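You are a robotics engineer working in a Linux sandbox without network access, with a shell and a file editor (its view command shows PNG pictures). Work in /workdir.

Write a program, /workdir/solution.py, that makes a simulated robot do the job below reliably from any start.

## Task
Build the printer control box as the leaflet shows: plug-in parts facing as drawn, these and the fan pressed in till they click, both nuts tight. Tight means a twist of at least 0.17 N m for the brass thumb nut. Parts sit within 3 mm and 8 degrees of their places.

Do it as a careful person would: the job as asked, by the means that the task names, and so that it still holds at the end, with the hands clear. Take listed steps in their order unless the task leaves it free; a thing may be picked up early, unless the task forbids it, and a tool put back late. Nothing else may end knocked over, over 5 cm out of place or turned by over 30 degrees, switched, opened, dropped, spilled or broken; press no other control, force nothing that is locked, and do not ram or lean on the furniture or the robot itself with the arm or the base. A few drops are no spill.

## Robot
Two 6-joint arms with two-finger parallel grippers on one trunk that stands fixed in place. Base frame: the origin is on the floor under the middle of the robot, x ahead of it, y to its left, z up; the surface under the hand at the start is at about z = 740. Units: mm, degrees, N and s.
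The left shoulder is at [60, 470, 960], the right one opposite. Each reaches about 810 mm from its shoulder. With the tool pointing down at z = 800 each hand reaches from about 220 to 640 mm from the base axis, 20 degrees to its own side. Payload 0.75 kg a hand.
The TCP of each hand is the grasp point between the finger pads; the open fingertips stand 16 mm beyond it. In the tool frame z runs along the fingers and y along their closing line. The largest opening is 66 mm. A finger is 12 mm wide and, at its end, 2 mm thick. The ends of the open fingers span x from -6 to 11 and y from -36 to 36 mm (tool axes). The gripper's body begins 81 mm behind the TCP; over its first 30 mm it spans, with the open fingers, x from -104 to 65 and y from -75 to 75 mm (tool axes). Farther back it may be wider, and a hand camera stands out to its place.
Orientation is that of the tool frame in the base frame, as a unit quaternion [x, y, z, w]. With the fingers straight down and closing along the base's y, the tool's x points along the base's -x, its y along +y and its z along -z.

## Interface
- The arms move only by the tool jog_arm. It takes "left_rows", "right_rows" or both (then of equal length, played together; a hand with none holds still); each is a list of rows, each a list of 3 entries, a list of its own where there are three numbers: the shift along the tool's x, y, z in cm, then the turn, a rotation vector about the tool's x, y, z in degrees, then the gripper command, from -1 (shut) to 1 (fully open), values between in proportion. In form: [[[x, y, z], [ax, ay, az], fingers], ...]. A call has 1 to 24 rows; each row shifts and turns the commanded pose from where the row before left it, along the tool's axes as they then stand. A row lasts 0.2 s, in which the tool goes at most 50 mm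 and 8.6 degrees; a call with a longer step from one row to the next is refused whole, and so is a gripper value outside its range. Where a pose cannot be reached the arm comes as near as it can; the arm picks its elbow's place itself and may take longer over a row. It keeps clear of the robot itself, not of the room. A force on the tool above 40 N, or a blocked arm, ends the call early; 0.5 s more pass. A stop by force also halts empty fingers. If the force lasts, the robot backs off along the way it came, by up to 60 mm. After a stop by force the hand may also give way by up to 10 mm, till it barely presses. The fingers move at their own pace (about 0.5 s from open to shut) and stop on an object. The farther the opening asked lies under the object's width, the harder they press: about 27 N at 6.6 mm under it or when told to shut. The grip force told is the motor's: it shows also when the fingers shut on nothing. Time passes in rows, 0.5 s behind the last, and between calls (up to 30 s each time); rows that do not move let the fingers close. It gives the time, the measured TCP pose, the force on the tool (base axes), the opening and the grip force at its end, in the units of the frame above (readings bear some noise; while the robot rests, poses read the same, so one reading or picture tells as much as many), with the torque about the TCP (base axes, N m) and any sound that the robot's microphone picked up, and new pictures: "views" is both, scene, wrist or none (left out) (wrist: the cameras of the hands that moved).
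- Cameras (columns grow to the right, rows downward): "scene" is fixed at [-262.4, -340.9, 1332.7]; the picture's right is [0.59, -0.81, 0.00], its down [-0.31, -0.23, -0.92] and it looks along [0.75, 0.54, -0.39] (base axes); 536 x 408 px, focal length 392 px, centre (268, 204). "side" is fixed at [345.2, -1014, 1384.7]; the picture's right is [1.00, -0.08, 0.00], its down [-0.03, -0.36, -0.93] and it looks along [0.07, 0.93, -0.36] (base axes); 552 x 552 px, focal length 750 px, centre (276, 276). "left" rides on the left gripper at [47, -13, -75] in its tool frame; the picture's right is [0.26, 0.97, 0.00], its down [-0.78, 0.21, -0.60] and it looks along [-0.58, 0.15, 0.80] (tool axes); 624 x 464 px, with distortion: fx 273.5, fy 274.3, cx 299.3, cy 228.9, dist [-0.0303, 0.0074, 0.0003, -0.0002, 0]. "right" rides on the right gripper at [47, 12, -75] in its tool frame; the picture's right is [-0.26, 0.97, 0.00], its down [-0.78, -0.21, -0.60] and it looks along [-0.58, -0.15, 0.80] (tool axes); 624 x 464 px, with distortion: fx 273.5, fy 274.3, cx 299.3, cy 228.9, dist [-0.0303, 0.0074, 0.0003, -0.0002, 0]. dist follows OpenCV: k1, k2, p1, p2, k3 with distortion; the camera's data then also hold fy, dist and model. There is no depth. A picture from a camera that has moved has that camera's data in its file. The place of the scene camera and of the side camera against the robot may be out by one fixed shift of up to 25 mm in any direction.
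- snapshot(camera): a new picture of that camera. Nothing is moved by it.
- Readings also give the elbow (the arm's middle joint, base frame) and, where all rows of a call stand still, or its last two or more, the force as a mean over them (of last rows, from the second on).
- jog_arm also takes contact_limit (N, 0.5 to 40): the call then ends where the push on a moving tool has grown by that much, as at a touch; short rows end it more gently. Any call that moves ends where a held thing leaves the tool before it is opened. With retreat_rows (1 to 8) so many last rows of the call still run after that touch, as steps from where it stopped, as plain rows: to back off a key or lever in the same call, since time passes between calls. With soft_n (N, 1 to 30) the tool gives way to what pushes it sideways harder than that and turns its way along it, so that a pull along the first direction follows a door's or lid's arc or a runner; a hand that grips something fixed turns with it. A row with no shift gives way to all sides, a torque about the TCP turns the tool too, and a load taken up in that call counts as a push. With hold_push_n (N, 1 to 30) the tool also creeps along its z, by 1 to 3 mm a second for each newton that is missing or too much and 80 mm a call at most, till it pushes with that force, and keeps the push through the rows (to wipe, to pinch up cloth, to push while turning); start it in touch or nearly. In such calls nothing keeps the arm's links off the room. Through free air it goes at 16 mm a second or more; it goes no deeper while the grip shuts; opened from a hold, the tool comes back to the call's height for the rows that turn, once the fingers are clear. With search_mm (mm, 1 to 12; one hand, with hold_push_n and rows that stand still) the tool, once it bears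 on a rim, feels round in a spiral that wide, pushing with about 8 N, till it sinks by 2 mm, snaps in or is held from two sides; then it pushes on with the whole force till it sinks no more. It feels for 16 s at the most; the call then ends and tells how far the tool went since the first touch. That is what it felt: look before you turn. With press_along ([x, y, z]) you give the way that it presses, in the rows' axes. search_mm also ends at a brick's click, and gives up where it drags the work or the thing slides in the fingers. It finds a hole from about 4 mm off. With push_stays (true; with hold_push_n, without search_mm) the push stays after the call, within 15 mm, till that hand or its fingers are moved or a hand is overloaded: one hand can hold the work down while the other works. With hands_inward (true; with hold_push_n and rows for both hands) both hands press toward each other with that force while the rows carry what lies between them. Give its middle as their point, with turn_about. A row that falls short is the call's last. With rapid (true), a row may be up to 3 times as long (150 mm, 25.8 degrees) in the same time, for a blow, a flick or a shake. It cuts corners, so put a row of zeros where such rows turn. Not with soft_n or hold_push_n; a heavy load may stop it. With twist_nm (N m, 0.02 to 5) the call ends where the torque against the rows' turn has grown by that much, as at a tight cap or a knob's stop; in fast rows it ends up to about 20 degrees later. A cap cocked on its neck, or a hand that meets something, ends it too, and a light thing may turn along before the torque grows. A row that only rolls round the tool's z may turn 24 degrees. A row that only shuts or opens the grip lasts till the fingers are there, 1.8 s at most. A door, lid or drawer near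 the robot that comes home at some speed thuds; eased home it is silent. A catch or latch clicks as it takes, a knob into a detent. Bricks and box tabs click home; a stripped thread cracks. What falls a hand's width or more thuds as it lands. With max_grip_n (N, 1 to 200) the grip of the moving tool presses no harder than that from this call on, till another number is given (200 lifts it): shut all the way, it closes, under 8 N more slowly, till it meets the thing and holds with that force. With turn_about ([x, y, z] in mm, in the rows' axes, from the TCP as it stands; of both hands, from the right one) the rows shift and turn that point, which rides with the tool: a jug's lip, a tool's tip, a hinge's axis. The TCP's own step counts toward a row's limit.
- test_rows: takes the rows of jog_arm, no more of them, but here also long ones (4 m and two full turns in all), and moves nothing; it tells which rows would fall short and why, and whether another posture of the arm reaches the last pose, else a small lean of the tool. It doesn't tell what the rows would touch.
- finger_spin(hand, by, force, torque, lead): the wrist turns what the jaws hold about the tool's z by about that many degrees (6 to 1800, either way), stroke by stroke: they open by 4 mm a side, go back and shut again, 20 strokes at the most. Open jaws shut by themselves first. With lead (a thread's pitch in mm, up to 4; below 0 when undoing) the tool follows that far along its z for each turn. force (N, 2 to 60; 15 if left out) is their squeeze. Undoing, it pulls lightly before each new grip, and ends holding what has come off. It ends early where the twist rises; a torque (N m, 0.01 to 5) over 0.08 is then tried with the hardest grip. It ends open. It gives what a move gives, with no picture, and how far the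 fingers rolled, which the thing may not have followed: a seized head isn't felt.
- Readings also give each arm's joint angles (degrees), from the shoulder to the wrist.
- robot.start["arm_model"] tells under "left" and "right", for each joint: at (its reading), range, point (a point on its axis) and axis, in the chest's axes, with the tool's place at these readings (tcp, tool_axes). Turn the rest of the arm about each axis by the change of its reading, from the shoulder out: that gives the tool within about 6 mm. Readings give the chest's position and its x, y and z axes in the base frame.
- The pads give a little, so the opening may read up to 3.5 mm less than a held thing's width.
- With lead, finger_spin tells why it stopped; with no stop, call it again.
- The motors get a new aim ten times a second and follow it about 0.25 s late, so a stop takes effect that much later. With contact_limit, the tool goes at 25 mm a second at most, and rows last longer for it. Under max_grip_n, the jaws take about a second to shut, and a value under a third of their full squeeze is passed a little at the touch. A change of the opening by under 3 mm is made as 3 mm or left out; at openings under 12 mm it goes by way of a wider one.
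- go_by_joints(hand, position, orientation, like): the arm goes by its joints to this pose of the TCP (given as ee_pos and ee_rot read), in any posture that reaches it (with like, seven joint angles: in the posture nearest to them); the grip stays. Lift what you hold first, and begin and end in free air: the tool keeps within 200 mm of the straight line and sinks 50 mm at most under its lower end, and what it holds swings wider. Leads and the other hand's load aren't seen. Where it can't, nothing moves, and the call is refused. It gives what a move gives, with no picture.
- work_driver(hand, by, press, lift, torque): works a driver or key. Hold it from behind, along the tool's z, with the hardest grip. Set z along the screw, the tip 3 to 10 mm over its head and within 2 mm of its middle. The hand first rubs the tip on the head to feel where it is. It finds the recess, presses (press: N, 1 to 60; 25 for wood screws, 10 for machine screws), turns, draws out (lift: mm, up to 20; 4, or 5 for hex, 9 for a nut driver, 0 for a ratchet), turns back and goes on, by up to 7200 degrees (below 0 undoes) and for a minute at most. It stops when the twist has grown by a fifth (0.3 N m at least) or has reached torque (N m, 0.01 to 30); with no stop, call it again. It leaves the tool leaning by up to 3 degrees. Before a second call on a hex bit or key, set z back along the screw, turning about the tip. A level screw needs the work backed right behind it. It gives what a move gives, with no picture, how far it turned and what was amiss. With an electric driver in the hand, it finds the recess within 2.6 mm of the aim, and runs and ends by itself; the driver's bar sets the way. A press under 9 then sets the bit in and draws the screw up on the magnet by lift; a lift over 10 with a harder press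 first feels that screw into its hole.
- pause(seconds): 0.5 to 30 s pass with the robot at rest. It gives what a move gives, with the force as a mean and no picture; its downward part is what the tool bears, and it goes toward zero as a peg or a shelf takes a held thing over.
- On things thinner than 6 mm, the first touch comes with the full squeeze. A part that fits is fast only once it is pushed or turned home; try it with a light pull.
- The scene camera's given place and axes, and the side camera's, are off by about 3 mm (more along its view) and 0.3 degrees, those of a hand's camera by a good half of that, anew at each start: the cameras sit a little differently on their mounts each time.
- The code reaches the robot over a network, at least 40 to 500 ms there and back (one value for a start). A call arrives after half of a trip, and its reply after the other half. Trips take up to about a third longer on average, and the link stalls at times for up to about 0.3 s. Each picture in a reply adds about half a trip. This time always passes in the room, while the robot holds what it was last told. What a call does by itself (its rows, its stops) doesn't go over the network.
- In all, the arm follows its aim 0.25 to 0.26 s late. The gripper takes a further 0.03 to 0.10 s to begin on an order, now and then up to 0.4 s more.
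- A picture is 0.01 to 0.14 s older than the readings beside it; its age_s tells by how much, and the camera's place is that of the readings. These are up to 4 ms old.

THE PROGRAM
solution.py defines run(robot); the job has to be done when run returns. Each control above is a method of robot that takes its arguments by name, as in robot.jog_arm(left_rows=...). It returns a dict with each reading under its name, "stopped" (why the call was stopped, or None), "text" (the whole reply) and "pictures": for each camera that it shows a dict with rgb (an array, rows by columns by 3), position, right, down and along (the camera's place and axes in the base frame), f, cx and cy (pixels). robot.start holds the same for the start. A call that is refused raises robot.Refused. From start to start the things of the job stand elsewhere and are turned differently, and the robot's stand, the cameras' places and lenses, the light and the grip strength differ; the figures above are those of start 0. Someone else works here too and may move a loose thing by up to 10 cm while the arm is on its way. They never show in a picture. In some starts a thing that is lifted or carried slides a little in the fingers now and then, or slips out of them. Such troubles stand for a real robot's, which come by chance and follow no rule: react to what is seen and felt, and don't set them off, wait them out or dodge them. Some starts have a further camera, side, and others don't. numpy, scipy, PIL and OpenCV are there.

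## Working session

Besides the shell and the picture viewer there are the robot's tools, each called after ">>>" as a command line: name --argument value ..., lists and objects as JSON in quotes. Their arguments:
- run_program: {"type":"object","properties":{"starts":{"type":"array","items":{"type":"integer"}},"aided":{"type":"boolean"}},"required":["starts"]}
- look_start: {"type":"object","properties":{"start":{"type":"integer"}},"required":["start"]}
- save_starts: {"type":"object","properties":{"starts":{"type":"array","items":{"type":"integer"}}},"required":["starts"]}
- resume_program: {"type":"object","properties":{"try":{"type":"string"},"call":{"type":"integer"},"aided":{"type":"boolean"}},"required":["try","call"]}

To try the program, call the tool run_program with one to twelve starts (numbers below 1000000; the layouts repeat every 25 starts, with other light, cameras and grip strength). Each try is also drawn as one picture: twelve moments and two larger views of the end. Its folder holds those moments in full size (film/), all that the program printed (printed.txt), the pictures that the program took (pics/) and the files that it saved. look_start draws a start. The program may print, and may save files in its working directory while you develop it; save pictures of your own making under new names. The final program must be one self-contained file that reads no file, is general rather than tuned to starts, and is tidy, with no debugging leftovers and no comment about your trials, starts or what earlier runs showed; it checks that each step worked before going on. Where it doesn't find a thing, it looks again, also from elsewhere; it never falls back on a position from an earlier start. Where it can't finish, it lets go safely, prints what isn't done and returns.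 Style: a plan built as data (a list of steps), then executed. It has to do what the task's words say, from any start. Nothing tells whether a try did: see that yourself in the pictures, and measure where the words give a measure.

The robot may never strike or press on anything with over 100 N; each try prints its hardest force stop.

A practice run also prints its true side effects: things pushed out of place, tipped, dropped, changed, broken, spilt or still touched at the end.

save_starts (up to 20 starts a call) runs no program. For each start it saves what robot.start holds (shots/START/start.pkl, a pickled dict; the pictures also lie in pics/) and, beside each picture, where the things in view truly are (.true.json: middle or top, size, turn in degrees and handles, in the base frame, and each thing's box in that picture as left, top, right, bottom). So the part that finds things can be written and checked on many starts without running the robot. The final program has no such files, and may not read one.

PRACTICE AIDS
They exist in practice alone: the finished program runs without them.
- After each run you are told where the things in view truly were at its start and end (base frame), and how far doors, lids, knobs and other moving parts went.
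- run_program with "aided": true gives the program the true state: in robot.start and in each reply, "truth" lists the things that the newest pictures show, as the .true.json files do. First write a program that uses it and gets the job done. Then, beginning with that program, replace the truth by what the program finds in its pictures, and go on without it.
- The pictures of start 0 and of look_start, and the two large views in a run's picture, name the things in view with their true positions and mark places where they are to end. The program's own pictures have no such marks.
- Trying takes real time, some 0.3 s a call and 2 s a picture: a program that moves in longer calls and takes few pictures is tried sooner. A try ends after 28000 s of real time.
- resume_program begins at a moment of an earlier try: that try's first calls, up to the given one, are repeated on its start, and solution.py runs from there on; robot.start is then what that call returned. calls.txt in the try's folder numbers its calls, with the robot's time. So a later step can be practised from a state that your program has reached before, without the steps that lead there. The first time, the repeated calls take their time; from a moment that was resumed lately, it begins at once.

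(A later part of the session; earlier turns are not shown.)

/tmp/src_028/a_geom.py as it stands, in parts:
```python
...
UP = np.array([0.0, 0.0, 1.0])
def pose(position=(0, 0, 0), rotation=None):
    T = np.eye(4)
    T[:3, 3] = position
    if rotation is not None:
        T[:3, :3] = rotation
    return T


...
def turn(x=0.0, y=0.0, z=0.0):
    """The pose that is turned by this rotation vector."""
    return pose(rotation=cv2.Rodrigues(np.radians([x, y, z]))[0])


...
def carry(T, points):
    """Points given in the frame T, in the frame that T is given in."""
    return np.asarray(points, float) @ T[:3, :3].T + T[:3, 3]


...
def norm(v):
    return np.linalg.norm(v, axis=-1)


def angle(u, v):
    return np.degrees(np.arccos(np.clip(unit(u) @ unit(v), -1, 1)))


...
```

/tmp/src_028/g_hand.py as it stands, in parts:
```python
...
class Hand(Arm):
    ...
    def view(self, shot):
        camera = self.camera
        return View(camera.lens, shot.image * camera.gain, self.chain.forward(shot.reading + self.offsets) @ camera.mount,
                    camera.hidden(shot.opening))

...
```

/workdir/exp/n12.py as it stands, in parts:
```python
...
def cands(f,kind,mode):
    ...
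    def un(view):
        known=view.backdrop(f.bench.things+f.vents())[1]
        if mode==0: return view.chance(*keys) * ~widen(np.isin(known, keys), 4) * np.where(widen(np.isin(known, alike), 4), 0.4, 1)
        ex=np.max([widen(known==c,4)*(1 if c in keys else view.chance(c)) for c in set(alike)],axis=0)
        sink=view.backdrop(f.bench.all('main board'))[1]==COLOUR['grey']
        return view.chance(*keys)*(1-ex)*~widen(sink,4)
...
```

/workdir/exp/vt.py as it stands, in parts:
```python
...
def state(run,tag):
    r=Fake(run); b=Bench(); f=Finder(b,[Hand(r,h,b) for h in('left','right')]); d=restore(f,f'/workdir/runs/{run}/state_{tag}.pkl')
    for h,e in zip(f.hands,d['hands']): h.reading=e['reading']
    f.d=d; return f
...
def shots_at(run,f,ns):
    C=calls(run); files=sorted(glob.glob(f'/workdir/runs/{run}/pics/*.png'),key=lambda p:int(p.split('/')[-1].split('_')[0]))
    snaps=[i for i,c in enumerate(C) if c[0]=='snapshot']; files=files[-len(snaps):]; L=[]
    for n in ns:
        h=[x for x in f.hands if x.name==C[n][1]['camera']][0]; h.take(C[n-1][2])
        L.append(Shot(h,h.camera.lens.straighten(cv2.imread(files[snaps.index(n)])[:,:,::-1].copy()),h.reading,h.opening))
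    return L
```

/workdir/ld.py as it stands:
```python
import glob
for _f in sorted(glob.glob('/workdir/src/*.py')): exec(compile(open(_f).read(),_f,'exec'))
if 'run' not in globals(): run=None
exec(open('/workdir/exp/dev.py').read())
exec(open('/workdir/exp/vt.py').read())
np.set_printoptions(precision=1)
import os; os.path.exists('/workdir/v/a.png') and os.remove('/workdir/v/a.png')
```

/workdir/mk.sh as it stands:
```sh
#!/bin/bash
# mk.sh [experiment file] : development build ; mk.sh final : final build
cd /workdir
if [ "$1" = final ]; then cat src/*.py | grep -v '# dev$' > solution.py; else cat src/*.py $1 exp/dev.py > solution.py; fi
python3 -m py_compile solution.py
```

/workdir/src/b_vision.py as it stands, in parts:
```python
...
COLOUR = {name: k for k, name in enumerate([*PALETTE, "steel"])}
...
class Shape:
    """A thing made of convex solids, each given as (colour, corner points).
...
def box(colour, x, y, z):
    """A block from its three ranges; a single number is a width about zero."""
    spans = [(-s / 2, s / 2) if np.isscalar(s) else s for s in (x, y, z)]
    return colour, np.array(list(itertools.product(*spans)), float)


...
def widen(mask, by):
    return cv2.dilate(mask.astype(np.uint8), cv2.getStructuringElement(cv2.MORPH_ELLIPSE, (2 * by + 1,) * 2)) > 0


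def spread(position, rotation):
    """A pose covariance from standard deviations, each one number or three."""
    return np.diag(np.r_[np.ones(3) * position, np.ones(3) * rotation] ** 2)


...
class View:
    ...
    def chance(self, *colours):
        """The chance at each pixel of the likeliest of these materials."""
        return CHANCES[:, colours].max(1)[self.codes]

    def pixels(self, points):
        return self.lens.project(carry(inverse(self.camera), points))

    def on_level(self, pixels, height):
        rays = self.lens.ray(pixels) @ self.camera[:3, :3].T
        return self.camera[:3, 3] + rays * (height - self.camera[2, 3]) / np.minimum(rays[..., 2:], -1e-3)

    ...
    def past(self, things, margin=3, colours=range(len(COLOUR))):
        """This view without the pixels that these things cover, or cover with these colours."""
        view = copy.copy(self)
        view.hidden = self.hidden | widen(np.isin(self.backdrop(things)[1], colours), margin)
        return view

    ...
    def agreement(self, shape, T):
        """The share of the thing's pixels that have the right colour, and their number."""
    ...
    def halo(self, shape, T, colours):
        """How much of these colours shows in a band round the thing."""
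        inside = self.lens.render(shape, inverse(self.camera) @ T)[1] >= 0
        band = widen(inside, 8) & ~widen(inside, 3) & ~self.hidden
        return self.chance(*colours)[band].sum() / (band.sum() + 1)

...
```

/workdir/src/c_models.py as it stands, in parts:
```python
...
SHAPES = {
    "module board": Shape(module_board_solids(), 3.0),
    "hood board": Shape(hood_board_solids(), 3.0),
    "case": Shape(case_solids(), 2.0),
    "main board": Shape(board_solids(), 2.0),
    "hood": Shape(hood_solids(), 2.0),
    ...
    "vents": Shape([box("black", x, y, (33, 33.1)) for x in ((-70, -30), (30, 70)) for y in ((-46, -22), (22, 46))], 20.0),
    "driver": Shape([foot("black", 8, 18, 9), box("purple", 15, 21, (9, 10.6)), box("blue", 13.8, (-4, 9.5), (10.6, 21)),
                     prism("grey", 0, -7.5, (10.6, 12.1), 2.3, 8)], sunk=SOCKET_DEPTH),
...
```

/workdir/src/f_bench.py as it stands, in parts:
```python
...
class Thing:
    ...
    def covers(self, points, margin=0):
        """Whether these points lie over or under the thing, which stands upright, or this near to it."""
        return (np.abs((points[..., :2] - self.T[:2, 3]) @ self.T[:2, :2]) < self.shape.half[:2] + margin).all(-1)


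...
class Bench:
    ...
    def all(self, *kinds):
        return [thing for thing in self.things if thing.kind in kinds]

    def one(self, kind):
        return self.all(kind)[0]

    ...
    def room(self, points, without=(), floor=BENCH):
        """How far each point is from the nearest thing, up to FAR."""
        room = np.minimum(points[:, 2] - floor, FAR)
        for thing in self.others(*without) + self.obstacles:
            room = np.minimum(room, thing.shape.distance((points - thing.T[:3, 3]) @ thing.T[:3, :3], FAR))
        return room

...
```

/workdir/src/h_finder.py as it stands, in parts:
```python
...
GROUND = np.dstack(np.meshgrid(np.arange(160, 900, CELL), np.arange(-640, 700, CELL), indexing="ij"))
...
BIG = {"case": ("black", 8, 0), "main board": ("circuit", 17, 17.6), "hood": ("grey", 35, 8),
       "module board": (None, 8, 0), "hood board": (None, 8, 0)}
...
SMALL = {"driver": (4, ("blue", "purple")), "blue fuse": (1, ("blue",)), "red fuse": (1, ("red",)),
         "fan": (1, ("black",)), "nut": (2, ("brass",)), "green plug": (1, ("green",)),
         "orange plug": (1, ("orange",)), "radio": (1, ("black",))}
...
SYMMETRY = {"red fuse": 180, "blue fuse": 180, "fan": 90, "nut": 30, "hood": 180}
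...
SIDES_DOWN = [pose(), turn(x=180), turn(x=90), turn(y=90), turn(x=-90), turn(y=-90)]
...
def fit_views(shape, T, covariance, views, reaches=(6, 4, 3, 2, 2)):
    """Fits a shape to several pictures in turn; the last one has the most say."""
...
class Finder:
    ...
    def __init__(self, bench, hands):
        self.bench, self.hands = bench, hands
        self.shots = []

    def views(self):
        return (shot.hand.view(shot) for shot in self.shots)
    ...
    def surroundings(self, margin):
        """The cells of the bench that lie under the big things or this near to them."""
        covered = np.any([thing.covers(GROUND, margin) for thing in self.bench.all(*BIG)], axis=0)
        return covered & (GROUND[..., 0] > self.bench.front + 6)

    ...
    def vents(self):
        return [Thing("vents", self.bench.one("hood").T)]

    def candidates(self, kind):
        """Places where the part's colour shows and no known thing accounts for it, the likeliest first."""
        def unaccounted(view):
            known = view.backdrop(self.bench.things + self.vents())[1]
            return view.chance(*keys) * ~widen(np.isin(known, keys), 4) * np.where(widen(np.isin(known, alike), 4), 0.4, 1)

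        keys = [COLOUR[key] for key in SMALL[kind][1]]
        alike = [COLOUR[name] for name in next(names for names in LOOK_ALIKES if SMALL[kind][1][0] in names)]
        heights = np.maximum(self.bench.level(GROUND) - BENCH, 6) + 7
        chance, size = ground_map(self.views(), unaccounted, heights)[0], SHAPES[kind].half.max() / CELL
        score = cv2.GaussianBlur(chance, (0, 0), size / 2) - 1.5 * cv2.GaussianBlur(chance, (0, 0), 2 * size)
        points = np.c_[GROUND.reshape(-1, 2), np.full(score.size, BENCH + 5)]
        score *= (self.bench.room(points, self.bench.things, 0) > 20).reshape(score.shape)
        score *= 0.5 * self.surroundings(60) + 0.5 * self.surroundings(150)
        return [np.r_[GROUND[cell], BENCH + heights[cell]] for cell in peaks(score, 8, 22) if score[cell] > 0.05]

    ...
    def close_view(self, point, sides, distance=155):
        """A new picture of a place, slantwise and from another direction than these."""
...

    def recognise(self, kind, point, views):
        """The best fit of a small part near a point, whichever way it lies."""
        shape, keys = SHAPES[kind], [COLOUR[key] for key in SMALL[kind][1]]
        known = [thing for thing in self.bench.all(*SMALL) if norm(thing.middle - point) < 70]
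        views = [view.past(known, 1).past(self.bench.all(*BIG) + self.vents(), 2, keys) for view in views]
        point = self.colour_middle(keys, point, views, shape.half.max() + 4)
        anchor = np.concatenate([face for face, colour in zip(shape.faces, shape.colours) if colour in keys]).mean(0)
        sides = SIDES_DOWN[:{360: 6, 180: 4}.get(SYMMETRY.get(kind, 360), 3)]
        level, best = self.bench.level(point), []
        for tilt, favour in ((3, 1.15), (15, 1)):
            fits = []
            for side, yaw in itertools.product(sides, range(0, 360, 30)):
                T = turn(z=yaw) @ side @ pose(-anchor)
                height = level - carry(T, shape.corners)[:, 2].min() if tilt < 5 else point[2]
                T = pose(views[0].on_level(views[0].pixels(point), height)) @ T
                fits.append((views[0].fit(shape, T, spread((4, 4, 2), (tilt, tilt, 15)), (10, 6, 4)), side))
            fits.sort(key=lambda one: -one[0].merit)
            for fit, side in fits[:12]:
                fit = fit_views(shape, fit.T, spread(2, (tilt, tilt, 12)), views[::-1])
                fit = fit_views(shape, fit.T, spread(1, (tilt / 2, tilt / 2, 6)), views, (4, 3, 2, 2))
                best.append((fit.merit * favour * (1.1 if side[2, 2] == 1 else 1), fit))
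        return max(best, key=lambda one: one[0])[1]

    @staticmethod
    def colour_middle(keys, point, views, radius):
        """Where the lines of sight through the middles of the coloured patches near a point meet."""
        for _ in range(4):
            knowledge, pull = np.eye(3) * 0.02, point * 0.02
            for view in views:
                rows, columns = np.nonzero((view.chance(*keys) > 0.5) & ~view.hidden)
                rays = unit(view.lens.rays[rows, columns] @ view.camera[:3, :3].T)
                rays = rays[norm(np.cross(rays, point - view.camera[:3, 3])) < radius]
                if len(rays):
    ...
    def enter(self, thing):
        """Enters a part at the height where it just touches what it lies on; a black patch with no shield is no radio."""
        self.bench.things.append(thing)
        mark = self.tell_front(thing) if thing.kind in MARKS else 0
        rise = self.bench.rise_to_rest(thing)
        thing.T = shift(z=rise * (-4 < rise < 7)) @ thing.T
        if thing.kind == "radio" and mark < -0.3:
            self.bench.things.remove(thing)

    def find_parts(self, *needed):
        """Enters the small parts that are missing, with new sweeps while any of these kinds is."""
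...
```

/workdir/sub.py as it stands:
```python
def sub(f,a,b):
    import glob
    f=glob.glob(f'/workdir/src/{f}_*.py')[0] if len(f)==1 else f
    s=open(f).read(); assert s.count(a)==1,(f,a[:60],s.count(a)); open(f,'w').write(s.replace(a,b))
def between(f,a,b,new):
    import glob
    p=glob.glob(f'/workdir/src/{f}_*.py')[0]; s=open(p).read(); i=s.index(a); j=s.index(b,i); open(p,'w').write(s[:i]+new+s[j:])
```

```bash
cd /workdir; export OMP_NUM_THREADS=1; cp -r src /tmp/src_pre33; python3 - <<'E'
exec(open('/workdir/sub.py').read())
between('h','    def recognise(self','    @staticmethod\n    def colour_middle','''    def recognise(self, kind, point, views):
        """The best fit of a small part near a point, whichever way it lies.

        Where known things have its colour the pictures are left out; on the main board, whose sockets may thus
        hide much of it, it is sought with them too.
        """
        shape, keys = SHAPES[kind], [COLOUR[key] for key in SMALL[kind][1]]
        whole = [view.past([thing for thing in self.bench.all(*SMALL) if norm(thing.middle - point) < 70], 1) for view in views]
        bare = [view.past(self.bench.all(*BIG) + self.vents(), 2, keys) for view in whole]
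        point = self.colour_middle(keys, point, bare, shape.half.max() + 4)
        anchor = np.concatenate([face for face, colour in zip(shape.faces, shape.colours) if colour in keys]).mean(0)
        sides = SIDES_DOWN[:{360: 6, 180: 4}.get(SYMMETRY.get(kind, 360), 3)]
        level, best = self.bench.level(point), []
        for views, (tilt, favour) in itertools.product([bare, whole][:1 + self.bench.one("main board").covers(point)],
                                                       ((3, 1.15), (15, 1))):
            fits = []
            for side, yaw in itertools.product(sides, range(0, 360, 30)):
                T = turn(z=yaw) @ side @ pose(-anchor)
                height = level - carry(T, shape.corners)[:, 2].min() if tilt < 5 else point[2]
                T = pose(views[0].on_level(views[0].pixels(point), height)) @ T
                fits.append((views[0].fit(shape, T, spread((4, 4, 2), (tilt, tilt, 15)), (10, 6, 4)), side))
            fits.sort(key=lambda one: -one[0].merit)
            for fit, side in fits[:12]:
                fit = fit_views(shape, fit.T, spread(2, (tilt, tilt, 12)), views[::-1])
                fit = fit_views(shape, fit.T, spread(1, (tilt / 2, tilt / 2, 6)), bare, (4, 3, 2, 2))
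                best.append((fit.merit * favour * (1.1 if side[2, 2] == 1 else 1), fit))
        return max(best, key=lambda one: one[0])[1]

''')
sub('h','''        return [Thing("vents", self.bench.one("hood").T)]''','''        """The slits of the hood and the metal of the main board, which may look black."""
        return [Thing("vents", self.bench.one("hood").T), Thing("fins", self.bench.one("main board").T)]''')
sub('c','''    "driver": Shape(''','''    "fins": Shape([box("black", 27, 15, (0, 20.5)), box("black", (-70.5, -57.5), (-24.5, -11.5), (0, 7.5))], 20.0),
    "driver": Shape(''')
sub('h','''            return view.chance(*keys) * ~widen(np.isin(known, keys), 4) * np.where(widen(np.isin(known, alike), 4), 0.4, 1)''',
'''            doubt = np.max([widen(known == key, 4) * np.minimum(view.chance(key) + 0.3, 0.6) for key in alike], axis=0)
            return view.chance(*keys) * ~widen(np.isin(known, keys), 4) * (1 - doubt)''')
sub('h','''        score *= 0.5 * self.surroundings(60) + 0.5 * self.surroundings(150)''','''        score *= 0.5 * self.surroundings(60) + 0.5 * self.surroundings(150) + 2 * (norm(GROUND - self.lost_at[:2]) < 30)''')
sub('h','''        self.shots = []

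    def views''','''        self.shots, self.lost_at = [], np.zeros(3)

    def views''')
sub('h','''        self.bench.things.remove(thing)
        self.close_view(point,''','''        self.bench.things.remove(thing)
        self.lost_at = point
        self.close_view(point,''')
E
cat > exp/n13.py <<'E'
exec(open('/workdir/ld.py').read())
f=state('032_start19','found'); P=np.array([353,155,765.])
f.bench.things.remove(f.bench.one('radio')); f.lost_at=np.array([349.7,157,770])
f.shots=shots_at('032_start19',f,[6,9]); print(np.array(f.candidates('radio')).astype(int).tolist())
V=[s.hand.view(s) for s in shots_at('032_start19',f,[24,28])]; ims=[]
for p,order in itertools.product(([364,156,761.],[336,156,761.],[332,168,761.],[348,112,761]),(1,-1)):
    fit=f.recognise('radio',np.array(p,float),V[::order]); print(p,order,carry(fit.T,SHAPES['radio'].middle),round(angle(fit.T[:3,2],UP)),round(fit.edges,2),round(fit.colours,2),int(fit.merit),
       round(V[::order][-1].past(f.bench.all("case", "main board", *SMALL)).halo(SHAPES['radio'],fit.T,[COLOUR['black']]),2), -f.bench.room(carry(fit.T, SHAPES['radio'].points), floor=0).min())
E
python3 exp/n13.py; grep -h " nest " runs/0{25,28}_*/log.txt | awk '{print $3,$4}' | sort | tr '\n' ';'
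```

```text
[[336, 156, 761], [468, -32, 755], [364, 156, 761], [496, -28, 755], [396, -76, 755], [444, -32, 755], [396, -40, 755], [332, 52, 761]]
[364, 156, 761.0] 1 [348.9 155.3 753.9] 86 0.44 0.86 417 0.0 0.779756057922632
[364, 156, 761.0] -1 [350.6 155.9 755.6] 80 0.49 0.9 466 0.0 0.9545756768598772
[336, 156, 761.0] 1 [348.3 155.5 753. ] 101 0.41 0.92 411 0.0 0.7961920409211427
[336, 156, 761.0] -1 [350.2 156.6 754. ] 99 0.52 0.91 467 0.0 0.7966560118289159
[332, 168, 761.0] 1 [348.5 156.2 758.3] 73 0.45 0.9 453 0.0 0.995223154577332
[332, 168, 761.0] -1 [350.9 156.6 754.3] 97 0.51 0.89 448 0.0 0.8291461081027194
[348, 112, 761] 1 [350.3 139.6 755.2] 87 0.22 0.63 239 0.0 0.978024083466785
[348, 112, 761] -1 [347.6 151.8 759.7] 89 0.37 0.8 356 0.0 0.7234313829260066
0.35 0.66;0.45 0.72;0.48 0.63;0.60 0.72;0.61 0.71;0.64 0.70;0.64 0.84;0.66 0.68;0.67 0.42;0.67 0.57;0.68 0.40;0.69 0.49;0.69 0.75;0.70 0.54;0.71 0.58;0.72 0.62;0.73 0.46;0.73 0.63;0.74 0.54;0.75 0.66;0.76 0.60;0.77 0.68;0.79 0.42;0.79 0.51;0.80 0.46;0.80 0.48;
```

```bash
cd /workdir; export OMP_NUM_THREADS=1; python3 - <<'E'
exec(open('/workdir/sub.py').read())
between('h','    def recognise(self','    @staticmethod\n    def colour_middle','''    def recognise(self, kind, point, views):
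        """The best fit of a small part near a point, leaving out where known things have its colour.

        On the main board that may hide much of it, so there a plainly better fit to the whole pictures goes first.
        """
        keys = [COLOUR[key] for key in SMALL[kind][1]]
        whole = [view.past([thing for thing in self.bench.all(*SMALL) if norm(thing.middle - point) < 70], 1) for view in views]
        bare = [view.past(self.bench.all(*BIG) + self.vents(), 2, keys) for view in whole]
        fit = self.fit_any_way(kind, keys, point, bare)
        if self.bench.one("main board").covers(point):
            rival = self.fit_any_way(kind, keys, carry(fit.T, SHAPES[kind].middle), whole)
            colours, area = np.mean([view.agreement(SHAPES[kind], rival.T) for view in bare], axis=0)
            if rival.edges > fit.edges + 0.12 and colours > 0.55 and area > 0.25 * rival.area:
                return rival
        return fit

    def fit_any_way(self, kind, keys, point, views):
        """The best fit of a small part to the coloured patch near a point, whichever way it lies."""
        shape = SHAPES[kind]
        point = self.colour_middle(keys, point, views, shape.half.max() + 4)
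        anchor = np.concatenate([face for face, colour in zip(shape.faces, shape.colours) if colour in keys]).mean(0)
        sides = SIDES_DOWN[:{360: 6, 180: 4}.get(SYMMETRY.get(kind, 360), 3)]
        level, best = self.bench.level(point), []
        for tilt, favour in ((3, 1.15), (15, 1)):
            fits = []
            for side, yaw in itertools.product(sides, range(0, 360, 30)):
                T = turn(z=yaw) @ side @ pose(-anchor)
                height = level - carry(T, shape.corners)[:, 2].min() if tilt < 5 else point[2]
                T = pose(views[0].on_level(views[0].pixels(point), height)) @ T
                fits.append((views[0].fit(shape, T, spread((4, 4, 2), (tilt, tilt, 15)), (10, 6, 4)), side))
            fits.sort(key=lambda one: -one[0].merit)
            for fit, side in fits[:12]:
                fit = fit_views(shape, fit.T, spread(2, (tilt, tilt, 12)), views[::-1])
                fit = fit_views(shape, fit.T, spread(1, (tilt / 2, tilt / 2, 6)), views, (4, 3, 2, 2))
                best.append((fit.merit * favour * (1.1 if side[2, 2] == 1 else 1), fit))
        return max(best, key=lambda one: one[0])[1]

''')
E
python3 exp/n13.py;  grep " nest " runs/0{25,28}_*/log.txt runs/03[01]*/log.txt| awk '$3<0.62' | cut -c1-120
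```

```text
[[336, 156, 761], [468, -32, 755], [364, 156, 761], [496, -28, 755], [396, -76, 755], [444, -32, 755], [396, -40, 755], [332, 52, 761]]
[364, 156, 761.0] 1 [351.2 156.5 765.2] 45 0.79 0.97 1157 0.0 0.5727431996557506
[364, 156, 761.0] -1 [350.6 155.9 755.6] 80 0.49 0.9 466 0.0 0.9545756768598772
[336, 156, 761.0] 1 [351.3 156.6 765.5] 45 0.78 0.97 1146 0.0 0.349365432161151
[336, 156, 761.0] -1 [350.2 156.6 754. ] 99 0.52 0.91 467 0.0 0.7966560118289159
[332, 168, 761.0] 1 [349.3 153.7 754.9] 94 0.32 0.87 373 0.0 0.9125959331122786
[332, 168, 761.0] -1 [350.9 156.6 754.3] 97 0.51 0.89 448 0.0 0.8291461081027194
[348, 112, 761] 1 [350.3 139.6 755.2] 87 0.22 0.63 239 0.0 0.978024083466785
[348, 112, 761] -1 [347.6 151.8 759.7] 89 0.37 0.8 356 0.0 0.7234313829260066
runs/025_start77/log.txt:#189 nest 0.48 0.63 0.88 [0.5 -4.9 0.5 1.2 0.6 -0.6]
runs/025_start80/log.txt:#185 nest 0.61 0.71 0.78 [0.2 -0.5 -1.4 -0.3 -0.2 -2.1]
runs/025_start84/log.txt:#815 nest 0.60 0.72 0.09 [3.1 -4.1 -0.3 -0.3 0.2 -0.9]
runs/025_start85/log.txt:#179 nest 0.45 0.72 0.91 [3.3 0.1 0.4 -0.4 0.6 179.7]
runs/025_start85/log.txt:#651 nest 0.35 0.66 0.18 [-5.5 -1.2 -9.3 0.3 -0.7 0.3]grep: runs/03[01]*/log.txt: No such file or directory
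```

```bash
cd /workdir; export OMP_NUM_THREADS=1; python3 - <<'E'
exec(open('/workdir/sub.py').read())
sub('h','''            rival = self.fit_any_way(kind, keys, carry(fit.T, SHAPES[kind].middle), whole)
''','''            rival = max((self.fit_any_way(kind, keys, carry(fit.T, SHAPES[kind].middle), whole[::order]) for order in (1, -1)),
                        key=lambda one: one.edges)
''')
E
python3 exp/n13.py; cat src/i_planner.py src/k_plan.py
```

```text
[[336, 156, 761], [468, -32, 755], [364, 156, 761], [496, -28, 755], [396, -76, 755], [444, -32, 755], [396, -40, 755], [332, 52, 761]]
[364, 156, 761.0] 1 [351.2 156.5 765.2] 45 0.79 0.97 1157 0.0 0.5727431996557506
[364, 156, 761.0] -1 [347.  156.4 768.6] 45 0.65 0.89 903 0.0 0.5221190685285322
[336, 156, 761.0] 1 [351.3 156.6 765.5] 45 0.78 0.97 1146 0.0 0.349365432161151
[336, 156, 761.0] -1 [350.2 156.6 754. ] 99 0.52 0.91 467 0.0 0.7966560118289159
[332, 168, 761.0] 1 [349.7 155.2 765.1] 45 0.77 0.97 1145 0.0 0.9712004383406461
[332, 168, 761.0] -1 [350.9 156.6 754.3] 97 0.51 0.89 448 0.0 0.8291461081027194
[348, 112, 761] 1 [350.3 155.2 764. ] 45 0.72 0.98 1066 0.0 0.762572873504372
[348, 112, 761] -1 [347.6 151.8 759.7] 89 0.37 0.8 356 0.0 0.7234313829260066


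# ---------------------------------------------------------------- choosing grasps

PINCH = np.array([3.9, 0.0, 12.0])
STEEPEST_LEAN = 55.0
SEATING_LEANS = {"nut": 4.0, "red fuse": 17.0, "blue fuse": 17.0}
HOVER = 28.0

# Where a thing can be pinched: heading of the closing line, point between the fingers, width, cost and widest lean.
Pinch = namedtuple("Pinch", "closing point width cost lean", defaults=(0, 180))
FUSE_PINCHES = [Pinch(90, (0, 0, 14), 19), Pinch(0, (0, 0, 14), 5, 0.5)]
PINCHES = {
    "case": [Pinch(90, (0, -56, 10), 3), *[Pinch(90, (x, -56, 10), 3, 2) for x in (-40, 40)],
             *[Pinch(0, (x, -25, 10), 3, 5) for x in (-93.5, 93.5)]],
    "main board": [Pinch(90, (0, 0, 10), 14), Pinch(0, (0, 0, 10), 26, 0.3)],
    "hood": [Pinch(0, (0, 0, 39), 46.6), Pinch(90, (0, 0, 39), 46.6)],
    "driver": [Pinch(90, (0, 2.75, 18.2), 13.5, 0, 15), Pinch(0, (0, 2.75, 18.2), 13.8, 0.2, 15),
               Pinch(90, (0, 0, 11.8), 21, 1), Pinch(0, (0, 1, 11.8), 15, 1.3)],
    "radio": [Pinch(0, (0, 0, 17), 21), Pinch(90, (0, 0, 28), 1.7, 2)],
    "red fuse": FUSE_PINCHES,
    "blue fuse": FUSE_PINCHES,
    "green plug": [Pinch(90, (0, 0, 14.5), 12), Pinch(0, (0, 0, 14.5), 21)],
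    "orange plug": [Pinch(90, (0, 0, 14.5), 12), Pinch(0, (0, 0, 14.5), 12)],
    "nut": [Pinch(closing, (0, 0, 8), 23.6) for closing in range(15, 180, 30)],
    "fan": [Pinch(0, (0, 0, 16), 40), Pinch(90, (0, 0, 16), 40)],
}
# The tilts about x and y in which a part stays when it is set down on its way, each with a cost.
RESTS = {
    "main board": {(0, 0): 8},
    "hood": {(0, 0): 8},
    "driver": {(0, 0): 0, (0, 95): 0.5, (0, -95): 0.5, (-94, 0): 0.5, (123, 0): 0.5, (180, 0): 1},
    "radio": {(0, 0): 8, (90, 0): 6, (-90, 0): 6},
    "red fuse": {(0, 0): 1, (0, 90): 0.5, (0, -90): 0.5},
    "blue fuse": {(0, 0): 1, (0, 90): 0.5, (0, -90): 0.5},
    "green plug": {(0, 0): 0, (90, 0): 0.5, (-90, 0): 0.5, (0, 90): 1, (0, -90): 1},
    "orange plug": {(0, 0): 0, (90, 0): 0.5, (-90, 0): 0.5, (0, 90): 0.5, (0, -90): 0.5},
    "nut": {(0, 0): 0, (90, 0): 3, (-90, 0): 3},
    "fan": {(0, 0): 0, (90, 0): 1, (-90, 0): 1, (0, 90): 1, (0, -90): 1},
}
# The tilts from which a part that is let go rights itself.
SELF_RIGHTING = {"driver": [(0, 7), (0, -7), (15, 0), (28, 0), (-15, 0)],
                 "green plug": [(7, 0), (-7, 0), (0, 20), (0, -20)], "orange plug": [(7, 0), (-7, 0), (0, 9), (0, -9)]}
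Way = namedtuple("Way", "hand grasp opening width start goal rest")


@functools.lru_cache(maxsize=None)
def grasps(kind):
    """Tool poses in a thing's frame, with the width that each grips and its cost."""
    pinch = PINCH * (kind != "nut", 1, 1)
    table = [(pose(point) @ turn(z=closing - 90) @ turn(y=lean) @ DOWN @ turn(z=side) @ pose(-pinch), width, cost)
             for closing, point, width, cost, widest in PINCHES[kind]
             for lean in range(-widest, widest + 1, 5) for side in (0, 180)]
    return [np.array(column) for column in zip(*table)]


def rough_grasps(thing):
    """The same for grips from above across any two sides or corners, in which the thing may turn as they shut."""
    table = []
    for yaw in range(0, 360, 10):
        axes = inverse(thing.T) @ turn(z=yaw)
        corners = carry(inverse(axes), thing.shape.corners)
        middle, width = (corners.min(0) + corners.max(0)) / 2, np.ptp(corners[:, 1])
        table += [(axes @ pose(middle) @ shift(along) @ turn(y=lean) @ DOWN @ pose(-PINCH), width, (width + abs(along)) / 2)
                  for along in (-4, 0, 4) for lean in (-50, -38, -25, 0, 25, 38, 50)]
    return [np.array(column) for column in zip(*table)]


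def lean_of(tools):
    return angle(tools[..., :3, 2], -UP)


def way_out(tool):
    """The direction nearest to upward in which open fingers slide off what lies between them."""
    return unit(UP - tool[:3, 1] * tool[2, 1])


def posture_costs(hand, tools):
    """What it costs to work with the tool at each of these poses; infinite where the arm cannot."""
    spare, lean = spare_range(hand.chain.solve(tools)), lean_of(tools)
    corners = np.concatenate([box("black", *spans)[1] for spans in GRIPPER_BLOCKS])
    lowest = (tools[..., 2, :3] @ corners.T).min(-1) + tools[..., 2, 3]
    possible = (spare > 2) & (lean < STEEPEST_LEAN) & (lowest > BENCH + 4) & hand.reaches(shift(z=HOVER + 10) @ tools)
    return np.where(possible, (lean / 45) ** 2 + 0.15 * np.maximum(10 - spare, 0), np.inf)


def seating_costs(hand, kind, tools):
    """A part is best built in with the tool upright and the camera above it; a nut or a fuse only so."""
    sight = angle(tools[..., :3, :3] @ (hand.camera.mount[:3, 3] - PINCH), UP)
    costs = (lean_of(tools) / 30) ** 2 + np.maximum(sight - 40, 0) / 10
    return np.where(lean_of(tools) < SEATING_LEANS.get(kind, STEEPEST_LEAN), costs, np.inf)


class Planner:
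    """Chooses the hand and the grasp that take a thing to its goal, at once or by way of a rest."""

    def __init__(self, bench, hands):
        self.bench, self.hands = bench, hands

    def room(self, thing, T, tool, opening):
        """The least spare room round the hand at this pose, with the thing at T."""
        points, needs = hand_points(round(opening))
        points = carry(tool, points)
        room = np.minimum(self.bench.room(points, [thing]), thing.shape.distance(carry(inverse(T), points), FAR) + 1)
        return (room - needs).min()

    def fit_in(self, thing, T, grasp, width):
        """How the fingers get round a thing at T: cost, the grasp raised off the ground, and the opening."""
        tool, options = T @ grasp, [(np.inf, grasp, width)]
        out = way_out(tool)
        lowest_tip = carry(tool, [(-1, 0, 16.6), (8.8, 0, 16.6)]) @ out
        depth = (carry(T, thing.shape.corners) @ out).max() - lowest_tip.min()
        for play, cost in ((11, 0), (6, 1)):
            for rise in np.arange(0, min(depth - 3, 7), 0.75):
                if self.room(thing, T, pose(rise * out) @ tool, width + play) > 0:
                    room = min(self.room(thing, T, pose((rise + up) * out) @ tool, width + play) for up in (3.5, 12))
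                    above = min(self.room(thing, T, pose(up * out) @ tool, width + play) for up in (24, 36))
                    if min(room, above) > 0:
                        options.append((cost + max(3 - room, 0) + 0.7 * max(6 - above, 0) + 0.1 * rise,
                                        inverse(T) @ pose(rise * out) @ tool, width + play))
                    break
            if options[-1][0] < 1:
                break
        return min(options, key=lambda option: option[0])

    def handiest(self, spots, near, bonus=0):
        """Those of the spots that lie nearest to these points, within easy reach of either hand or of both."""
        stretches = [np.maximum(norm(spots[:, :2] - hand.chain.shoulder[:2]) - 560, 0) for hand in self.hands]
        return spots[sorted({np.argmin(norm(spots - point) + 3 * stretch - bonus) for point in near if len(spots)
                             for stretch in stretches + [np.maximum(*stretches)]})]

    def free_spots(self, thing, near, keep_off):
        """Level places with room all round for a small part, on the bench or on a flat top."""
        cells, spots, rooms = GROUND[::3, ::3].reshape(-1, 2), [], []
        tops = [(board, 8) for board in self.bench.all("module board", "hood board")]
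        tops += [(hood, 33) for hood in self.bench.all("hood") if hood.seat is not None]
        radius = thing.shape.half.max() + 4
        ring = prism("black", 0, 0, [0], 1)[1]
        for top, height in [(None, 0)] + tops:
            inside = top.covers(cells, -radius) if top else cells[:, 0] > self.bench.front + 60
            points = np.c_[cells, np.full(len(cells), top.T[2, 3] + height if top else BENCH)][inside]
            points = points[np.min([norm(points - point) for point in near], axis=0) < 260]
            rings = [points[:, None] + share * radius * ring + 3 * UP for share in (0.4, 0.8, 1.2, 1.6, 2.0, 2.4)]
            clear = [self.bench.room(one.reshape(-1, 3), [thing]).reshape(-1, len(ring)).min(1) > 1 for one in rings]
            spots.append(points)
            rooms.append(np.cumprod(clear, axis=0).sum(0))
        spots, rooms = np.concatenate(spots), np.concatenate(rooms)
        usable = (rooms >= 3) & (keep_off.shape.distance(spots, FAR) > radius + 10 if keep_off else True)
        return [pose(spot) @ turn(z=yaw) for spot in self.handiest(spots[usable], near, 30 * rooms[usable])
                for yaw in range(0, 360, 30)]

    def free_areas(self, thing, near, keep_off):
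        """The same for a big thing, which needs the bare bench but may stand out a little over its front edge."""
        points = np.c_[GROUND.reshape(-1, 2), np.full(GROUND[..., 0].size, BENCH)]
        free = (self.bench.room(points + 6 * UP, [thing], 0) > 7) & (points[:, 0] > self.bench.front - 32)
        free &= np.abs(points[:, 1] - self.bench.one("case").T[1, 3]) < BENCH_SIDES
        free &= keep_off.shape.distance(points, FAR) > 40 if keep_off else True
        free, places = free.reshape(GROUND.shape[:2]).astype(np.uint8), []
        for yaw in range(0, SYMMETRY.get(thing.kind, 360), 15):
            fits = cv2.erode(free, (beyond_outline(thing.kind, yaw) < 0).astype(np.uint8), borderValue=0)
            places += [pose(spot) @ turn(z=yaw) for spot in self.handiest(points[fits.ravel() > 0], near)]
        return places

    def rests(self, thing, near, keep_off):
        """How a thing can be set down near these points: its pose when let go, its pose at rest, and a cost."""
        def standing(tilt):
            T = turn(*tilt) @ pose(-thing.shape.middle)
            return shift(z=-carry(T, thing.shape.corners)[:, 2].min()) @ T

        choices = [(standing(tilt), standing(tilt), cost) for tilt, cost in RESTS[thing.kind].items()]
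        choices += [(standing(tilt), pose(), 1.0) for tilt in SELF_RIGHTING.get(thing.kind, [])]
        places = (self.free_areas if thing.kind in BIG else self.free_spots)(thing, near, keep_off)
        return [(place @ let_go, place @ at_rest, 1.5 + cost + norm(place[:3, 3] - thing.middle) / 400)
                for place in places for let_go, at_rest, cost in choices]

    def let_go_cost(self, thing, T, grasp, width):
        low, high = (self.room(thing, T, shift(z=up) @ T @ grasp, width + 5) for up in (0.5, 4))
        return max(3 - high, 0) if low > 0 else np.inf

    def reach_down(self, tools, opening):
        """The hand, and the one of these tool poses, that is easiest to work in and has room above it."""
        points, needs = hand_points(opening)
        costs = np.array([posture_costs(hand, tools) + seating_costs(hand, None, tools)
                          + norm(tools[:, :3, 3] - hand.chain.shoulder) / 300 for hand in self.hands])
        for h, k in zip(*np.unravel_index(np.argsort(costs, axis=None), costs.shape)):
            if costs[h, k] < np.inf and (self.bench.room(carry(shift(z=2) @ tools[k], points)) > needs).all():
                return self.hands[h], tools[k]
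        raise Trouble("no hand reaches into the box there")

    def way(self, thing, goals, keep_off=None, rough=False):
        """The first move of the cheapest chain that takes a thing to one of the goals, or with none, to any rest.

        A stop is the thing's pose, a goal or a rest; it has a pose of arrival and one of departure. A grasp's
        room at a pose is worked out only once the cheapest chain passes there.
        """
        tools, widths, own_costs = rough_grasps(thing) if rough else grasps(thing.kind)
        stops = [(thing.T, thing.T, np.inf)] + [(goal, goal, 0) for goal in goals]
        if thing.kind in RESTS and thing.seat is None:
            stops += self.rests(thing, [stop[0][:3, 3] for stop in stops[:2]], keep_off)
        arrivals, departures, stays = (np.array(column) for column in zip(*stops))
        poses, index = np.unique(np.r_[arrivals, departures].round(6), axis=0, return_inverse=True)
        come, go = index.reshape(2, -1)
        ends = np.arange(len(goals) or len(stops) - 1) + 1
        costs = np.array([posture_costs(hand, poses[:, None] @ tools) for hand in self.hands]) + own_costs / 2
        # What was done before is made dearer, so that the same thing does not go wrong again and again.
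        for tool, there in zip(self.bench.tried, self.bench.tries_at(poses[:, :3] @ np.r_[thing.shape.middle, 1])):
            costs[:, there] += 3 * (angle((poses[there, None] @ tools)[..., :3, 0], tool[:3, 0]) < 20)
        for T in self.bench.rested:
            stays += 1.5 * ((norm(departures[:, :3, 3] - T[:3, 3]) < 20) & (np.sum(departures[:, :3, :3] * T[:3, :3], (1, 2)) > 2.9))
        if goals:
            costs[:, come[ends]] += [seating_costs(hand, thing.kind, arrivals[ends, None] @ tools) for hand in self.hands]
        checked = {}
        while True:
            values, onward = np.full(len(stops), np.inf), []
            for _ in range(4):
                values[ends] = 0
                onward.append(costs[:, come] + (stays + values)[:, None])
                values = (costs + onward[-1].min(1, keepdims=True)).min((0, 2))[go]
            if values[0] == np.inf:
                raise NoWay("no hand could get a grip on the %s" % thing.kind)
            chain, here = [], 0
            while here not in ends:
                totals = onward.pop()
                h, k = np.unravel_index((costs[:, go[here]] + totals.min(1)).argmin(), costs[:, 0].shape)
                chain.append((h, k, here, totals[h, :, k].argmin()))
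                here = chain[-1][3]
            unchecked = {(one, k) for _, k, a, b in chain for one in (go[a], come[b])} - set(checked)
            if not unchecked:
                h, k, _, stop = chain[0]
                log('way', thing.kind, int(angle(thing.T[:3, 2], UP)), values[0], [(self.hands[h].name, int(widths[k]), int(lean_of(departures[a] @ tools[k])), int(lean_of(arrivals[b] @ tools[k])), arrivals[b, :3, 3].astype(int).tolist(), int(angle(arrivals[b, :3, 2], UP))) for h, k, a, b in chain], len(checked))  # dev
                return Way(self.hands[h], *checked[go[0], k][1:], widths[k], thing.T, arrivals[stop],
                           None if goals and stop in ends else departures[stop])
            for one, k in unchecked:
                if goals and one in come[ends]:
                    checked[one, k] = [self.let_go_cost(thing, poses[one], tools[k], widths[k])]
                else:
                    checked[one, k] = self.fit_in(thing, poses[one], tools[k], widths[k])
                costs[:, one, k] += checked[one, k][0]


# ---------------------------------------------------------------- the plan

Step = namedtuple("Step", "words action details")
ATTEMPTS = 12
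BOARD_SEAT = shift(z=13.6)
HOOD_SEAT = shift(z=16)
HOOD_TOP = HOOD_SEAT @ shift(z=33)
THREAD_START = shift(z=6)
PLUG_INS = [("driver", "X"), ("driver", "Y"), ("driver", "Z"), ("driver", "E"), ("radio", "RADIO"),
            ("red fuse", "10A"), ("blue fuse", "15A"), ("green plug", "POWER"), ("orange plug", "HEAT")]
NUTS = [(side, HOOD_TOP @ shift(*post)) for side, post in zip(("left", "right"), POSTS)]
PLAN = [
    Step("look over the bench", Builder.look_over_bench, ()),
    Step("draw the case within reach", Builder.draw_case_near, ()),
    Step("lay the main board on its pins", Builder.lay_on, ("main board", BOARD_SEAT)),
    *[Step("plug the %s into socket %s" % (kind, name), Builder.plug_in, (kind, BOARD_SEAT @ shift(*SOCKETS[name][1:3])))
      for kind, name in PLUG_INS],
    Step("put the hood on", Builder.lay_on, ("hood", HOOD_SEAT)),
    *[step for side, seat in NUTS for step in (
        Step("set a nut on the %s stud" % side, Builder.lay_on, ("nut", seat @ THREAD_START)),
        Step("screw the %s nut tight" % side, Builder.screw_tight, (seat,)))],
    Step("press the fan into the hood", Builder.plug_in, ("fan", HOOD_TOP)),
    Step("slide the box back to its place", Builder.put_box_back, ()),
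    Step("take the hands clear", Builder.clear_hands, ()),
]


def carry_out(builder, step):
    """Tries a step till its checks pass; gives None, or what went wrong last."""
    trouble = None
    builder.bench.tried, builder.bench.rested = [], []
    for _ in range(ATTEMPTS):
        try:
            if trouble:
                print("Trying again to %s, as %s." % (step.words, trouble))
                builder.recover()
            return step.action(builder, *step.details)
        except Exception as error:
            log('TROUBLE', error if isinstance(error, Trouble) else 'ERR ' + traceback.format_exc()[-700:])  # dev
            trouble = str(error)
    return trouble


def run(robot):
    builder = Builder(robot)
    for number, step in enumerate(PLAN):
        if skip(builder, number): continue  # dev
        trouble = carry_out(builder, step)
        if trouble:
            carry_out(builder, PLAN[-1])
            print("Stopped, as %s. Not done: %s." % (trouble, "; ".join(left.words for left in PLAN[number:-1])))
            return
    print("The control box is built.")
```

```bash
cd /workdir; echo "{'cap':3200}" > cfg.txt; ./mk.sh; rm -rf /tmp/src_033; cp -r src /tmp/src_033; python3 -c "import ast;ast.parse(open('solution.py').read())"; df -h /workdir | tail -1; du -sh runs
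```

```text
/dev/vda        252G  5.8G   76G   8% /
4.3G	runs
```

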